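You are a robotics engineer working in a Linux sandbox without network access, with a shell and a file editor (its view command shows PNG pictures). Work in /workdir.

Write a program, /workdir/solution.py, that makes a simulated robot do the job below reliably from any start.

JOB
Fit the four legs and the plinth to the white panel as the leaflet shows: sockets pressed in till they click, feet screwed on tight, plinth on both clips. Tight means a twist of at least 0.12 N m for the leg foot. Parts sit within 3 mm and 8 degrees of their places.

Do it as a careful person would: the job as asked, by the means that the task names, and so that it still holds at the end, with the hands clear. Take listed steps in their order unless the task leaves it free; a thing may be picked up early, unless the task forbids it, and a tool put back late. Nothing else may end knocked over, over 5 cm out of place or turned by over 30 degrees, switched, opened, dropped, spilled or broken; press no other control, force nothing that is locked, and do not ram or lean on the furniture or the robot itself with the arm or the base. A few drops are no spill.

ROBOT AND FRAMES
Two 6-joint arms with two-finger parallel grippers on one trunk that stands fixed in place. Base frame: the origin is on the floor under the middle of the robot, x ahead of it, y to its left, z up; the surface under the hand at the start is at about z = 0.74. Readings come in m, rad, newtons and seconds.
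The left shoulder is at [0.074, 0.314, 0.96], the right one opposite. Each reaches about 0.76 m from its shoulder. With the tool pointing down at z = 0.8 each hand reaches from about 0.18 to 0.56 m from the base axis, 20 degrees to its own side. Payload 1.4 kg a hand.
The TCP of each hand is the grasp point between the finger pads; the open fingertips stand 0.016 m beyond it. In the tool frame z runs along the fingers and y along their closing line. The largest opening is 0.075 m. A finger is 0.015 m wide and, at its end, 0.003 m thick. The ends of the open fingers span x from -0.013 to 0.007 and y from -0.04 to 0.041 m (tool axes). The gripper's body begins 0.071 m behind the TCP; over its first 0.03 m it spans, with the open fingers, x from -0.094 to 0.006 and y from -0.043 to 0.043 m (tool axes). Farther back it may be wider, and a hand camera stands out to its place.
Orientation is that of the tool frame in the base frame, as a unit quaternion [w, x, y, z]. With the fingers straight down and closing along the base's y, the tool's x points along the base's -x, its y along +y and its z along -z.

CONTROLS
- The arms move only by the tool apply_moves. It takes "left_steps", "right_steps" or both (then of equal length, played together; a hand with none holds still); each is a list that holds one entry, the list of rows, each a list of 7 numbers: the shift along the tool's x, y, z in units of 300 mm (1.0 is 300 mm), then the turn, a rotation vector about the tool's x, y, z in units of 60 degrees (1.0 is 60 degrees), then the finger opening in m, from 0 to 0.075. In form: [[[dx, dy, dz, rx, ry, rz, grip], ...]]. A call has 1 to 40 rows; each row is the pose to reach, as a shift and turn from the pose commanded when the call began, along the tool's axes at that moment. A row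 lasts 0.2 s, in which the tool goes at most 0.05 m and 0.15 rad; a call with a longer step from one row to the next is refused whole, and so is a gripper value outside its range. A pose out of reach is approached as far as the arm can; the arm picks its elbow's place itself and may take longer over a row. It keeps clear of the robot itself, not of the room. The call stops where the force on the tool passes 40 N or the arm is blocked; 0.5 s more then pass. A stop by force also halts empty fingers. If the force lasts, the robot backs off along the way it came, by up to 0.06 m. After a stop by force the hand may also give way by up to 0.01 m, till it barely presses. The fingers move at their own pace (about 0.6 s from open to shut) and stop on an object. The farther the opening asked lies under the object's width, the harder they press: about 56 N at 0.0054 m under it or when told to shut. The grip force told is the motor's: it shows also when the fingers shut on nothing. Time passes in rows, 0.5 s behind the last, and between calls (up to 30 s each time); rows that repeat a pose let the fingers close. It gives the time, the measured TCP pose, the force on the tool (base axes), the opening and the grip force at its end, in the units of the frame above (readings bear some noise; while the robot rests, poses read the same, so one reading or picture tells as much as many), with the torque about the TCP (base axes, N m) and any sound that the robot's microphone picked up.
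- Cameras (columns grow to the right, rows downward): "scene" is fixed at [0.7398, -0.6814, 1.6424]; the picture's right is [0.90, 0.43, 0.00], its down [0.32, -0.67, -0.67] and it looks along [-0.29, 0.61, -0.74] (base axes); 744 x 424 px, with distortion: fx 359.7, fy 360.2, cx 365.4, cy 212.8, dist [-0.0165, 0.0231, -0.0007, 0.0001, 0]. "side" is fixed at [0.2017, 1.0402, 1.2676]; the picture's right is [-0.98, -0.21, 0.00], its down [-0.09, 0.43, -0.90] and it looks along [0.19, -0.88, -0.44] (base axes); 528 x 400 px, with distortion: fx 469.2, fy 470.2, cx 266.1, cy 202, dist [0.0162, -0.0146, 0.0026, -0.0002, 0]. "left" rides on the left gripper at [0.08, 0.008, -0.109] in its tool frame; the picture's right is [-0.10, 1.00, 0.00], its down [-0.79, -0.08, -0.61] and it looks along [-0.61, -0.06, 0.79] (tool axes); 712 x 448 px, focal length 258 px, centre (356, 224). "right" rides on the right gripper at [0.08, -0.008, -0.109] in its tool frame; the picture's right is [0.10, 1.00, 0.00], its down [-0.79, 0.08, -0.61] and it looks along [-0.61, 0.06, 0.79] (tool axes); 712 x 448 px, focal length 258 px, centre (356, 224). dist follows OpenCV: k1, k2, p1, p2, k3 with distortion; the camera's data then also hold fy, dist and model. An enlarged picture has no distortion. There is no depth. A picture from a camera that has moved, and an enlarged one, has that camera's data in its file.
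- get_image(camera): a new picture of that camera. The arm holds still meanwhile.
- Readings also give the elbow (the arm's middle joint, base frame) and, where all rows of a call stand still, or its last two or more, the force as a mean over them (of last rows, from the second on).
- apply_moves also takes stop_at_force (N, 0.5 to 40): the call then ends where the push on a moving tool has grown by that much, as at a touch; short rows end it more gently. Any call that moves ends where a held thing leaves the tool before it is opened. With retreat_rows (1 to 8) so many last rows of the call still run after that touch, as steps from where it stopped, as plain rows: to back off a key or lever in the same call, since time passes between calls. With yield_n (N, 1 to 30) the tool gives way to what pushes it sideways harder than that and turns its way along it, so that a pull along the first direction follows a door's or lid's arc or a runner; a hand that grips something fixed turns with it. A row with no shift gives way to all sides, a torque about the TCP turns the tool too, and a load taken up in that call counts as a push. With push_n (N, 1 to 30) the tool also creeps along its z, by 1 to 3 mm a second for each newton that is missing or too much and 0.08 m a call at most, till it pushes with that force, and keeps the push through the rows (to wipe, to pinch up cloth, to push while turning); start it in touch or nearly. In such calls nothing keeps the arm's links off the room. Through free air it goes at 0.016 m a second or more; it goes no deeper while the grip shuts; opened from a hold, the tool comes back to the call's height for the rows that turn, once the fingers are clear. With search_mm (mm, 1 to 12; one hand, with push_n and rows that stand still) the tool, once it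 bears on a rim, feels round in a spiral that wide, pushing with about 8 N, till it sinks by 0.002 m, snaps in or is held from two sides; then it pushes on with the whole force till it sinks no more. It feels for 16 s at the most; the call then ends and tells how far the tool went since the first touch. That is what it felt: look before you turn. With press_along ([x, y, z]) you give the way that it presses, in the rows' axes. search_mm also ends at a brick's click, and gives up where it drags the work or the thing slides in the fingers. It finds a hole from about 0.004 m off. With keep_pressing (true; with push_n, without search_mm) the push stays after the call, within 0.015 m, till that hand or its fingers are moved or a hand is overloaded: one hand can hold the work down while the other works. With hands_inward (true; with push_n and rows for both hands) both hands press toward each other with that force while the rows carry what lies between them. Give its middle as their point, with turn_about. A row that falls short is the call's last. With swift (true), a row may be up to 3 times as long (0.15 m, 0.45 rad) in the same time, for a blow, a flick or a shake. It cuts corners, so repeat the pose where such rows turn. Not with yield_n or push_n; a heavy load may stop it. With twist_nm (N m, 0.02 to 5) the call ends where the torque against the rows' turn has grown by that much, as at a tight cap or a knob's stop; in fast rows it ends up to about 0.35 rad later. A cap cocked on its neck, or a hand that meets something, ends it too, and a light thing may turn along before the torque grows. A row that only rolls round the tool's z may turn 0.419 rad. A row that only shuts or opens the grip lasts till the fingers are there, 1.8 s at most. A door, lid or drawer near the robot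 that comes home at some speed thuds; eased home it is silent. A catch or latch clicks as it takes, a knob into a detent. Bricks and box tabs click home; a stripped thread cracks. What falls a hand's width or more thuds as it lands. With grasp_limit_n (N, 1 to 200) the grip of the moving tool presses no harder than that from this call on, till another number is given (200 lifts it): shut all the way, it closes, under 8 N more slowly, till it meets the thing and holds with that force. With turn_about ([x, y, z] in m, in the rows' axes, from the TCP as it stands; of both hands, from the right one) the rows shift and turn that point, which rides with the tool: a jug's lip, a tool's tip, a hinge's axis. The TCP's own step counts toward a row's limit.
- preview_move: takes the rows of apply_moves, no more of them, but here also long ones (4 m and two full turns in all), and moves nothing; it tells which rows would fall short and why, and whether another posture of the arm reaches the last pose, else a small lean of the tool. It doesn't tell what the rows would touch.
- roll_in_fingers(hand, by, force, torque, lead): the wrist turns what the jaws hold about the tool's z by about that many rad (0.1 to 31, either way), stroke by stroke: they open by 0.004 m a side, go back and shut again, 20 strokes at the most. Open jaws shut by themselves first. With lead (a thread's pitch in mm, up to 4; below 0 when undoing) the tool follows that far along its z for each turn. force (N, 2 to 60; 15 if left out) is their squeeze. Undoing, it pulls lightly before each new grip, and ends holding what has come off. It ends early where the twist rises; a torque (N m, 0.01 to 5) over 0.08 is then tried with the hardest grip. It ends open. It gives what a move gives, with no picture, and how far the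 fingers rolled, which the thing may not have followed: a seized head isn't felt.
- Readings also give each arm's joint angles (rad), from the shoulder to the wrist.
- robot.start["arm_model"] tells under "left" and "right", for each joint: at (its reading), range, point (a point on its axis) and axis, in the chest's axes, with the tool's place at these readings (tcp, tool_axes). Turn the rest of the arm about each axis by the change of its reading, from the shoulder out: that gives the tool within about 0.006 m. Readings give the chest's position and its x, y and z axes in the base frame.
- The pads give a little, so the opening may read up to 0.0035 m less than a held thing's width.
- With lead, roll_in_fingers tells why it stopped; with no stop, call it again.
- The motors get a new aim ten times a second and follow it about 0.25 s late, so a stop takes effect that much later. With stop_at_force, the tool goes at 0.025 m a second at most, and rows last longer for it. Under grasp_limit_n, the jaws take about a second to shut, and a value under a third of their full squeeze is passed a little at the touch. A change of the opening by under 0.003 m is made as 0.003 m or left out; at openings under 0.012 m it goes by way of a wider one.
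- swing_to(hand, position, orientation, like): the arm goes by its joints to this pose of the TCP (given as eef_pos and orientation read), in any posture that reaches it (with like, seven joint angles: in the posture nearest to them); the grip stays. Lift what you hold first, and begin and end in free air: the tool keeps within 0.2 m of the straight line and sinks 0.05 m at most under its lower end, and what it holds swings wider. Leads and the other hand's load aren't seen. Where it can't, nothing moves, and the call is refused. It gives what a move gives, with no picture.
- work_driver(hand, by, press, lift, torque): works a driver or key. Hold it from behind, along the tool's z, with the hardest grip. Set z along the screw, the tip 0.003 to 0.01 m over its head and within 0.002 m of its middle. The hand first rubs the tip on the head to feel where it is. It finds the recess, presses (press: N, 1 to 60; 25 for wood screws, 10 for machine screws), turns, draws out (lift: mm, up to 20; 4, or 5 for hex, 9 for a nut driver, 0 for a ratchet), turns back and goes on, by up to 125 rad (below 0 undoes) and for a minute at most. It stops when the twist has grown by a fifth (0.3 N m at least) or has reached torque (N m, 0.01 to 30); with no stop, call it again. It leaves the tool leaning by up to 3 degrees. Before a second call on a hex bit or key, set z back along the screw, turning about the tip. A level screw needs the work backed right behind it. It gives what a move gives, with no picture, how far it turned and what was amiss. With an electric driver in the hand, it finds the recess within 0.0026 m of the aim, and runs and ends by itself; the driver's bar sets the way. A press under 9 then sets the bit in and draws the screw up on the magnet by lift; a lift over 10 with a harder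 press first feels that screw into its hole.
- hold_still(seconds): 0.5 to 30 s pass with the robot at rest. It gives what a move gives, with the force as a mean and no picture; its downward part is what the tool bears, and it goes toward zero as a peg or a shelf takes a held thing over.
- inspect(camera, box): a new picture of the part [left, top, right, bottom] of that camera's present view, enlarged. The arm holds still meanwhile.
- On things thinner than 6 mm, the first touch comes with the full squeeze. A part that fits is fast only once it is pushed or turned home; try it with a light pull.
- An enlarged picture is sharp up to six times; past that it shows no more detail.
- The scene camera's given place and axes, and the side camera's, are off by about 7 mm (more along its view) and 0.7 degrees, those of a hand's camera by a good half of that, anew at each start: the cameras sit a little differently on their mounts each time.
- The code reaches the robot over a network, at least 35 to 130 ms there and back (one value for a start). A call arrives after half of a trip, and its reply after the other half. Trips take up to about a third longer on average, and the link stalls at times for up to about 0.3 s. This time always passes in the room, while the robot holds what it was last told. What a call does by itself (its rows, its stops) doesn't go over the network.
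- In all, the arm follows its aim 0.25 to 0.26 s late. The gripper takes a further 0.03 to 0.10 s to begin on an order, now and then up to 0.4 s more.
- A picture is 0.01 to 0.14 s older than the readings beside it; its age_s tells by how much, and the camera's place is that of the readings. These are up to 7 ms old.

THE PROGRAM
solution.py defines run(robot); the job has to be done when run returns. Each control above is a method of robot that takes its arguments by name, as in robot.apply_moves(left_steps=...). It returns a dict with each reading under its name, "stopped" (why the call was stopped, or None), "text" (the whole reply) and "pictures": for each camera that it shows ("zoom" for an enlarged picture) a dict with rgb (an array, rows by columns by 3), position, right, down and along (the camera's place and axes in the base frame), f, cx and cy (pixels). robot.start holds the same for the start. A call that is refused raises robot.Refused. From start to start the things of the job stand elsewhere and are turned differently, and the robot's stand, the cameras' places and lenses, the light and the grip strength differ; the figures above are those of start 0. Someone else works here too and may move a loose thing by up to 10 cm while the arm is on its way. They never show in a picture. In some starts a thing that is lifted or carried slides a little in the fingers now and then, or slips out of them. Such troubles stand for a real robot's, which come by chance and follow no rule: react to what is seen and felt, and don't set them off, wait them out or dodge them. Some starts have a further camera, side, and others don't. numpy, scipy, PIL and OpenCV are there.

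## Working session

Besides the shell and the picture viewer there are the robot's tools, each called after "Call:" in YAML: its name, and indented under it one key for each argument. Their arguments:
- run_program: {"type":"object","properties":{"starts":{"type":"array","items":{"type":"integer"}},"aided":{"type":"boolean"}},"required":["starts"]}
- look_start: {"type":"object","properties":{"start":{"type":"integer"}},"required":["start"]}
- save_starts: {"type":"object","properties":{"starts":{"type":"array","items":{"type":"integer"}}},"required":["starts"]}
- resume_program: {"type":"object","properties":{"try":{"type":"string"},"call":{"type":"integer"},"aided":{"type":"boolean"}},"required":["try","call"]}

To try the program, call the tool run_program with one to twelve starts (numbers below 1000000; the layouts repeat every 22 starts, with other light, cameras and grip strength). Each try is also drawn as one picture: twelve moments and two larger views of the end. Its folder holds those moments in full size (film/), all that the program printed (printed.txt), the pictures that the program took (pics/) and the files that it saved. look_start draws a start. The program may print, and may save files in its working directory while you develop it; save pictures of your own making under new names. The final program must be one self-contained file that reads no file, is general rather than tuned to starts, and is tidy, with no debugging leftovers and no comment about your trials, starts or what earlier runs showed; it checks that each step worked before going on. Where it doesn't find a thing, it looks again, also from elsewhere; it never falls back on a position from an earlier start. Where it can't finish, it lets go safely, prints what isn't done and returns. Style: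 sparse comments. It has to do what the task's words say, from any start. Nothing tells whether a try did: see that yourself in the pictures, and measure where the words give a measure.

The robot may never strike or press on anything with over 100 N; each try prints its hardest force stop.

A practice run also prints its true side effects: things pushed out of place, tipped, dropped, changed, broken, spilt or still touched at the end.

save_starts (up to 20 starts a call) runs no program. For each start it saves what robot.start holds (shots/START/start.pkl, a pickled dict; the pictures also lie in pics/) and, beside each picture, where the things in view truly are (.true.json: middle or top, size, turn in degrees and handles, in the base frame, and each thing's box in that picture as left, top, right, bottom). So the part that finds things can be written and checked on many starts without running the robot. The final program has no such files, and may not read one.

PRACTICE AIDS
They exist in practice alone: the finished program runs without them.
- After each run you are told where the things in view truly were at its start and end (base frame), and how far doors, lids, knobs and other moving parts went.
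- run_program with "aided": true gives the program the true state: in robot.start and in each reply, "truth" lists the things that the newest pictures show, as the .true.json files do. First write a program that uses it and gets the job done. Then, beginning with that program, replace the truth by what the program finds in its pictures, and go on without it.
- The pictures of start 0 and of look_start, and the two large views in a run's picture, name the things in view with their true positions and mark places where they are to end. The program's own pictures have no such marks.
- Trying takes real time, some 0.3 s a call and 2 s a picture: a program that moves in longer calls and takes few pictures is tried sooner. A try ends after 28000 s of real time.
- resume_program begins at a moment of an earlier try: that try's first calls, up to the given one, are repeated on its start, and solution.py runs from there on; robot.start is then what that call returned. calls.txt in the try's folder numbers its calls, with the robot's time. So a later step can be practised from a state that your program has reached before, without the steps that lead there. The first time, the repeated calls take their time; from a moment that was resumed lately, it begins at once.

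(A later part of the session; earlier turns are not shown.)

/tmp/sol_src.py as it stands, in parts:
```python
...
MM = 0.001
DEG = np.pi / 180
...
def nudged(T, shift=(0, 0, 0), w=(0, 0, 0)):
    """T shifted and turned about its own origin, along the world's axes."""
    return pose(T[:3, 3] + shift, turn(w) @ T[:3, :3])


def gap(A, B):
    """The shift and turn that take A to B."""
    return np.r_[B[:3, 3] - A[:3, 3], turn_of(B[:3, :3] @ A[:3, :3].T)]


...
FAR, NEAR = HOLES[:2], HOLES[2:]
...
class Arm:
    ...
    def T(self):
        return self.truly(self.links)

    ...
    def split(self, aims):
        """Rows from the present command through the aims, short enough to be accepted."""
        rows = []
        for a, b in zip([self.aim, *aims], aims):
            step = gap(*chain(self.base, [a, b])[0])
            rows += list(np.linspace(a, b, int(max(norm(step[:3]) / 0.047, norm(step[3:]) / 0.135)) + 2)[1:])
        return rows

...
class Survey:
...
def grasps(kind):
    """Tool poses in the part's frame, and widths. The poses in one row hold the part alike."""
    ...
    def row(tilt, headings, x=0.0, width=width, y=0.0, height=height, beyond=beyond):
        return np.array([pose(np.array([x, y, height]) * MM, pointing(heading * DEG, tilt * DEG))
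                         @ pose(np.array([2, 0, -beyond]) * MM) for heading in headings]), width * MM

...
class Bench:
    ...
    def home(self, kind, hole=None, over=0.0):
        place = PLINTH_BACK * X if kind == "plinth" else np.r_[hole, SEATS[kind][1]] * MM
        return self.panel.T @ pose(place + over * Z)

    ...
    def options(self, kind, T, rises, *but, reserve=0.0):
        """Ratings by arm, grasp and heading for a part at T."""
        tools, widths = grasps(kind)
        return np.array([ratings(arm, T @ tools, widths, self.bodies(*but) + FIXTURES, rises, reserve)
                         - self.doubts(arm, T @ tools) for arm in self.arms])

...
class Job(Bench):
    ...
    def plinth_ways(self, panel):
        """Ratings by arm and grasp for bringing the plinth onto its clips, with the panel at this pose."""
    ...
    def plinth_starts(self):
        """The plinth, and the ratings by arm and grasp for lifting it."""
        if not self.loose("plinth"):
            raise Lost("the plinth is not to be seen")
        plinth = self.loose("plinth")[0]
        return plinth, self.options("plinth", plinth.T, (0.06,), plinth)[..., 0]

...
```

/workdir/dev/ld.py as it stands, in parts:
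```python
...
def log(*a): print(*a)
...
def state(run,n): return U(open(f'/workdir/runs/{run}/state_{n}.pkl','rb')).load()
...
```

```bash
cd /workdir/dev; grep -n "checkpoint" ../runs/056_start39/log.txt | tail -16 | head -4;  grep -n "checkpoint" ../runs/056_start31/log.txt | grep -n tighten; cat > t8.py <<'E'
exec(open('ld.py').read())
n=[int(l.split()[2]) for l in open('/workdir/runs/056_start39/log.txt') if l.startswith('== checkpoint') and 'fault' in l][5]
B=state('056_start39',n)[0];print(n,B.panel.T[:3,3])
tools,widths=grasps('clip')
for hole in FAR:
  clip=B.legs[hole]['clip'];home=B.home('clip',hole)
  for off in range(-180,180,20):
    clip.T=nudged(home,w=Z*off*DEG);a=B.options('clip',clip.T,(),clip);row=[]
    for step in (10,20,30,45,60):
        b=B.options('clip',nudged(clip.T,w=-Z*np.sign(off+.1)*step*DEG),(),clip);row.append(np.minimum(a,b).max())
    side,k,_=np.unravel_index(a.argmax(),a.shape);T=clip.T@tools[k,0]
    print(hole,off,np.isfinite(a).sum((1,2)),'%.2f'%a.max(),np.round(row,1),side,'tilt %.0f'%(np.arccos(-T[2,2])/DEG),'x up' if T[2,0]>0 else 'x down')
E
python3 t8.py
```

```text
910:== checkpoint 1421 tighten
939:== checkpoint 1466 tighten
964:== checkpoint 1499 tighten
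1013:== checkpoint 1561 fault
18:1012:== checkpoint 1416 tighten
19:1056:== checkpoint 1477 tighten
20:1080:== checkpoint 1512 tighten
21:1106:== checkpoint 1548 tighten
1561 [0.423  0.1038 0.758 ]
(65, -100) -180 [1 2] 1.31 [ 0.7 -inf -inf -inf -inf] 1 tilt 25 x up
(65, -100) -160 [3 2] 1.50 [ 0.9  0.9 -inf -inf -inf] 0 tilt 25 x up
(65, -100) -140 [4 2] 1.28 [ 1.3 -inf -inf -inf -inf] 0 tilt 25 x up
(65, -100) -120 [3 2] 1.48 [ 1.3 -inf -inf -inf -inf] 0 tilt 25 x up
(65, -100) -100 [2 0] 1.50 [ 0.8 -inf -inf -inf -inf] 0 tilt 25 x up
(65, -100) -80 [1 2] 1.18 [ 0.9 -inf -inf -inf -inf] 0 tilt 25 x up
(65, -100) -60 [2 4] 1.31 [ 1.2 -inf -inf -inf -inf] 1 tilt 25 x up
(65, -100) -40 [4 1] 1.50 [ 0.8 -inf -inf -inf -inf] 0 tilt 25 x up
(65, -100) -20 [1 1] 1.28 [ 1.3 -inf -inf -inf -inf] 0 tilt 25 x up
(65, -100) 0 [3 2] 1.48 [ 0.9 -inf -inf -inf -inf] 0 tilt 25 x up
(65, -100) 20 [3 2] 1.50 [ 1.3 -inf -inf -inf -inf] 0 tilt 25 x up
(65, -100) 40 [3 0] 1.28 [ 1.3  0.9 -inf -inf -inf] 0 tilt 25 x up
(65, -100) 60 [3 3] 1.48 [ 0.9 -inf -inf -inf -inf] 0 tilt 25 x up
(65, -100) 80 [5 3] 1.50 [ 1.3 -inf -inf -inf -inf] 0 tilt 25 x up
(65, -100) 100 [4 2] 1.28 [ 1.3  0.9 -inf -inf -inf] 0 tilt 25 x up
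(65, -100) 120 [1 3] 1.31 [ 0.8 -inf -inf -inf -inf] 1 tilt 25 x up
(65, -100) 140 [3 2] 1.74 [ 1.7 -inf -inf -inf -inf] 0 tilt 42 x up
(65, -100) 160 [1 3] 0.98 [ 0.7 -inf -inf -inf -inf] 1 tilt 46 x up
(65, 100) -180 [3 0] 1.36 [ 1.4  1.2  0.9 -inf -inf] 0 tilt 25 x up
(65, 100) -160 [3 0] 1.61 [ 0.9 -inf -inf -inf -inf] 0 tilt 42 x up
(65, 100) -140 [4 0] 1.48 [ 1.5  1.2  0.8 -inf -inf] 0 tilt 25 x up
(65, 100) -120 [6 0] 1.52 [ 1.5  1.3  1.  -inf -inf] 0 tilt 46 x up
(65, 100) -100 [6 0] 1.51 [ 1.4  1.4  0.8 -inf -inf] 0 tilt 25 x up
(65, 100) -80 [6 0] 1.54 [ 1.5  1.2  0.8 -inf -inf] 0 tilt 46 x up
(65, 100) -60 [4 0] 1.40 [ 1.3  1.3 -inf -inf -inf] 0 tilt 25 x up
(65, 100) -40 [4 0] 1.50 [ 1.4  1.2 -inf -inf -inf] 0 tilt 46 x up
(65, 100) -20 [4 0] 1.49 [ 1.5  1.1 -inf -inf -inf] 0 tilt 25 x up
(65, 100) 0 [3 0] 1.17 [ 1.1  1.1  1.1 -inf -inf] 0 tilt 25 x up
(65, 100) 20 [5 0] 1.59 [ 1.6  1.2 -inf -inf -inf] 0 tilt 42 x up
(65, 100) 40 [3 0] 1.53 [ 1.5  1.4  0.6 -inf -inf] 0 tilt 25 x up
(65, 100) 60 [4 0] 1.50 [ 1.4  1.2  1.  -inf -inf] 0 tilt 25 x up
(65, 100) 80 [5 0] 1.51 [ 1.5  1.3  0.8 -inf -inf] 0 tilt 25 x up
(65, 100) 100 [8 0] 1.54 [ 1.5  1.4  0.8 -inf -inf] 0 tilt 46 x up
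(65, 100) 120 [6 0] 1.50 [ 1.4  1.2  1.  -inf -inf] 0 tilt 25 x up
(65, 100) 140 [3 0] 1.51 [ 1.5  1.3  0.8 -inf -inf] 0 tilt 25 x up
(65, 100) 160 [1 0] 1.48 [  1. -inf -inf -inf -inf] 0 tilt 25 x up
```

```bash
cd /workdir/dev; cat > t9.py <<'E'
exec(open('ld.py').read())
B=state('056_start31',1548)[0];print(B.table[:3,3],gap(B.table,B.panel.T),[a.errors[6:9] for a in B.arms])
pl,start=B.plinth_starts();print(start.round(1))
for yaw in (-18,-12,-6,0,6,12,18):
  print('yaw',yaw)
  for dx in (-40,-30,-20):
    row=[]
    for dy in (-25,-12,0,12,25):
        t=time.time();w=B.plinth_ways(nudged(B.table,np.array([dx,dy,0])*MM,Z*yaw*DEG));row.append('L%5.1f R%5.1f k%2d'%(*w.max(1),w[1].argmax()))
    print('  ',dx,' | '.join(row))
print(time.time()-t)
E
python3 t9.py
```

```text
[ 0.4493 -0.1015  0.758 ] [-0.0385 -0.0072  0.      0.      0.      0.1551] [array([-0.0129,  0.0045,  0.0006]), array([-0.0081,  0.0015, -0.0045])]
[[-inf -inf -inf -inf -inf -inf -inf -inf -inf -inf -inf -inf -inf -inf]
 [-inf  2.7  2.7  2.6  2.5  2.3  2.2 -inf -inf -inf -inf -inf -inf -inf]]
yaw -18
   -40 L -inf R  2.4 k 2 | L -inf R  2.4 k 2 | L -inf R  2.4 k 2 | L -inf R  2.4 k 2 | L -inf R  2.5 k 2
   -30 L -inf R  2.2 k 3 | L -inf R  2.2 k 3 | L -inf R  2.2 k 3 | L -inf R  2.3 k 2 | L -inf R  2.3 k 2
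   -20 L -inf R  2.2 k 3 | L -inf R  2.2 k 3 | L -inf R  2.2 k 3 | L -inf R  2.2 k 3 | L -inf R  2.3 k 3
yaw -12
   -40 L -inf R  2.1 k 3 | L -inf R  2.2 k 3 | L -inf R  2.2 k 3 | L -inf R  2.2 k 3 | L -inf R  2.2 k 3
   -30 L -inf R  2.0 k 4 | L -inf R  2.1 k 4 | L -inf R  2.1 k 3 | L -inf R  2.2 k 3 | L -inf R  2.2 k 3
   -20 L -inf R  1.9 k 4 | L -inf R  2.0 k 4 | L -inf R  2.1 k 4 | L -inf R  2.1 k 4 | L -inf R  2.1 k 4
yaw -6
   -40 L -inf R  1.4 k 4 | L -inf R  1.6 k 4 | L -inf R  1.7 k 4 | L -inf R  1.9 k 4 | L -inf R  2.0 k 4
   -30 L -inf R  1.0 k 4 | L -inf R  1.2 k 4 | L -inf R  1.3 k 4 | L -inf R  1.5 k 4 | L -inf R  1.6 k 4
   -20 L -inf R  0.5 k 5 | L -inf R  0.5 k 5 | L -inf R  0.5 k 5 | L -inf R  0.6 k 5 | L -inf R  0.6 k 5
yaw 0
   -40 L -inf R -inf k 0 | L -inf R -inf k 0 | L -inf R -inf k 0 | L -inf R  0.5 k 5 | L -inf R  0.5 k 5
   -30 L -inf R -inf k 0 | L -inf R -inf k 0 | L -inf R -inf k 0 | L -inf R -inf k 0 | L -inf R -inf k 0
   -20 L -inf R -inf k 0 | L -inf R -inf k 0 | L -inf R -inf k 0 | L -inf R -inf k 0 | L -inf R -inf k 0
yaw 6
   -40 L -inf R -inf k 0 | L -inf R -inf k 0 | L -inf R -inf k 0 | L -inf R -inf k 0 | L  0.4 R -inf k 0
   -30 L -inf R -inf k 0 | L -inf R -inf k 0 | L -inf R -inf k 0 | L -inf R -inf k 0 | L -inf R -inf k 0
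   -20 L -inf R -inf k 0 | L -inf R -inf k 0 | L -inf R -inf k 0 | L -inf R -inf k 0 | L -inf R -inf k 0
yaw 12
   -40 L  0.8 R -inf k 0 | L  0.8 R -inf k 0 | L  0.8 R -inf k 0 | L  0.8 R -inf k 0 | L  0.8 R -inf k 0
   -30 L -inf R -inf k 0 | L  0.8 R -inf k 0 | L  0.8 R -inf k 0 | L  0.8 R -inf k 0 | L  0.8 R -inf k 0
   -20 L -inf R -inf k 0 | L -inf R -inf k 0 | L -inf R -inf k 0 | L  0.8 R -inf k 0 | L  0.8 R -inf k 0
yaw 18
   -40 L  0.9 R -inf k 0 | L  1.3 R -inf k 0 | L  2.0 R -inf k 0 | L  2.2 R -inf k 0 | L  2.2 R -inf k 0
   -30 L  0.9 R -inf k 0 | L  0.8 R -inf k 0 | L  0.8 R -inf k 0 | L  1.7 R -inf k 0 | L  2.1 R -inf k 0
   -20 L  0.9 R -inf k 0 | L  0.8 R -inf k 0 | L  0.8 R -inf k 0 | L  0.8 R -inf k 0 | L  0.8 R -inf k 0
0.00957798957824707
```

```bash
cd /workdir; ls; wc -l dev/p*.py dev/h.py; cat dev/build.py; cat dev/h.py
```

```text
dev
pics
runs
shots
solution.py
start0
   183 dev/p1_math.py
   169 dev/p2_shapes.py
   192 dev/p3_vision.py
   362 dev/p4_arm.py
   122 dev/p5_room.py
   303 dev/p6_find.py
    75 dev/p7_grasp.py
   446 dev/p8_job.py
   644 dev/p9_steps.py
    19 dev/plot.py
    72 dev/h.py
  2587 total
"""python3 dev/build.py [experiment.py]: concatenates the parts into solution.py"""
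import glob,sys
parts=sorted(glob.glob('/workdir/dev/p[0-9]*.py'))
src=''.join(open(f).read() for f in parts)
for extra in sys.argv[1:]: src+='\n\n'+open('/workdir/dev/'+extra).read()
compile(src,'solution.py','exec')
open('/workdir/solution.py','w').write(src);print(len(src.splitlines()),'lines')
import pickle,time,sys,traceback
np.set_printoptions(precision=4,suppress=True,linewidth=190)
LOG=open('log.txt','w')
def log(*a): print(*a,file=LOG,flush=True)
KNOWN=('stops so far','clock','left_','right_','chest','left joints','right joints')
class Logged:
    def __init__(s,r): s.r=r;s.start=r.start;s.Refused=r.Refused;s.n=0;s.truth=r.start.get('truth')
    def __getattr__(s,name):
        def f(**kw):
            s.n+=1
            try: rep=getattr(s.r,name)(**kw)
            except s.r.Refused as e: log('  #%d'%s.n,name,'REFUSED',e);raise
            if 'truth' in rep: s.truth=rep['truth']
            if 'clock' in rep:
                extra=[l for l in rep['text'].split('\n') if l and not l.startswith(KNOWN) and not l.startswith('truth')]
                opt={k:v for k,v in kw.items() if not k.endswith('_steps') and k not in('position','orientation')}
                if extra or opt: log('  #%d'%s.n,'t%.0f'%rep['clock'],name,opt or '',' | '.join(extra))
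            return rep
        return f
class _P(pickle.Pickler):
    def persistent_id(s,o):
        if isinstance(o,Logged): return ('robot',)
        if isinstance(o,type) and globals().get(o.__name__) is o and o.__name__ in ('Arm','Bench','Job','Body','Round','Block','View','Part','Grasp'): return ('class',o.__name__)
        if o is UNSEEN: return ('class','UNSEEN')
class _U(pickle.Unpickler):
    def persistent_load(s,i): return s.robot if i[0]=='robot' else globals()[i[1]]
def checkpoint(B,robot,tag='',extra=None):
    with open('state_%d.pkl'%robot.n,'wb') as f: _P(f).dump((B,extra))
    log('== checkpoint',robot.n,tag)
def restore(robot,run,n):
    with open('/workdir/runs/%s/state_%d.pkl'%(run,n),'rb') as f:
        u=_U(f);u.robot=robot;robot.n=n;return u.load()
def packed(v): return dict(rgb=v.rgb,f=v.f,cx=v.centre[0]+PIXEL_ORIGIN,cy=v.centre[1]+PIXEL_ORIGIN,T=v.T,hidden=[(b.T) for b in v.hidden],width=v.width)
_n=[0]
def show(view,bodies,others=(),tag='',extra=None):
    im=np.clip(255*(view.rgb[:,:,::-1]/255.)**(1/1.4),0,255).astype('uint8').copy()
    for b in bodies:
        for u in expected_edges(b,view,[o for o in list(bodies)+list(others) if o is not b],2*MM,False,0.8*(b.kind=='clip'))[1]: cv2.circle(im,tuple(np.round(u*16).astype(int)),10,(0,255,0),-1,cv2.LINE_AA,4)
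    _n[0]+=1;cv2.imwrite('v%03d_%s.jpg'%(_n[0],tag),im)
    LOG.write('  [v%03d]\n'%_n[0]);v=copy.copy(view);v.rgb=cv2.imencode('.png',view.rgb)[1]
    with open('v%03d_%s.pkl'%(_n[0],tag),'wb') as f: _P(f).dump((v,[(b.kind,b.T,None if b.solids is SHAPES.get(b.kind) else b.solids) for b in bodies],[(b.kind,b.T,None if b.solids is SHAPES.get(b.kind) else b.solids) for b in others],extra))
def run2(robot): work(Job(robot))
def run(robot):
  try: run2(Logged(robot))
  except Exception: print(traceback.format_exc()[-300:]);log(traceback.format_exc())
def upgrade(B):
    if len(B.arms[0].errors)!=17:
        P=Body('panel',B.table.copy())
        for a in B.arms:
            a.sightings=[(q-PLAY*w,s,r) for q,w,s,r in a.sightings];a.errors=np.zeros(17);a.urge=a.way.copy();a.calibrate(P,a is B.arms[0])
        change=P.T@inv(B.table)
        for b in {id(b):b for b in B.things+[B.panel]}.values(): b.T=change@b.T
        B.table=P.T
    for k,v in dict(table=B.panel.T.copy(),surveys=1,done=set(),tried=[],failed=[]).items(): B.__dict__.setdefault(k,v)
    for a in B.arms:
        for k,v in dict(hold=pose(),limit=200,span=0.,way_out=(),load=0.,borne=np.zeros(6),twist=0.).items(): a.__dict__.setdefault(k,v)
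    for b in B.things:
        b.__dict__.setdefault('found',1.)
        if b.kind in SHAPES: b.solids=SHAPES[b.kind]
    return B
def truths(robot,at=None,tag='',names=None):
    if robot.truth is None: return
    robot.get_image(camera='scene')
    log('   T',tag,' | '.join('%s %s y%.0f t%.0f'%(t['name'],t['centre'],t['yaw'],t['tilt']) for t in robot.truth if (names and t['name'] in names) or at is not None and np.hypot(t['centre'][0]-at[0],t['centre'][1]-at[1])<0.03))
def load_view(path):
    with open(path,'rb') as f: v,b,o,extra=_U(f).load()
    v.rgb=cv2.imdecode(v.rgb,1);return v,[Body(*x) for x in b],[Body(*x) for x in o],extra
def snapshot(job):
    r=job.arms[0].robot;_n[0]+=1;ims=[]
    for cam in ('scene','left','right'):
        ims.append(cv2.resize(np.asarray(r.get_image(camera=cam)['pictures'][cam]['rgb'])[:,:,::-1],(712,424)))
    cv2.imwrite('v%03d_fault.jpg'%_n[0],np.hstack(ims));checkpoint(job,r,'fault')
```

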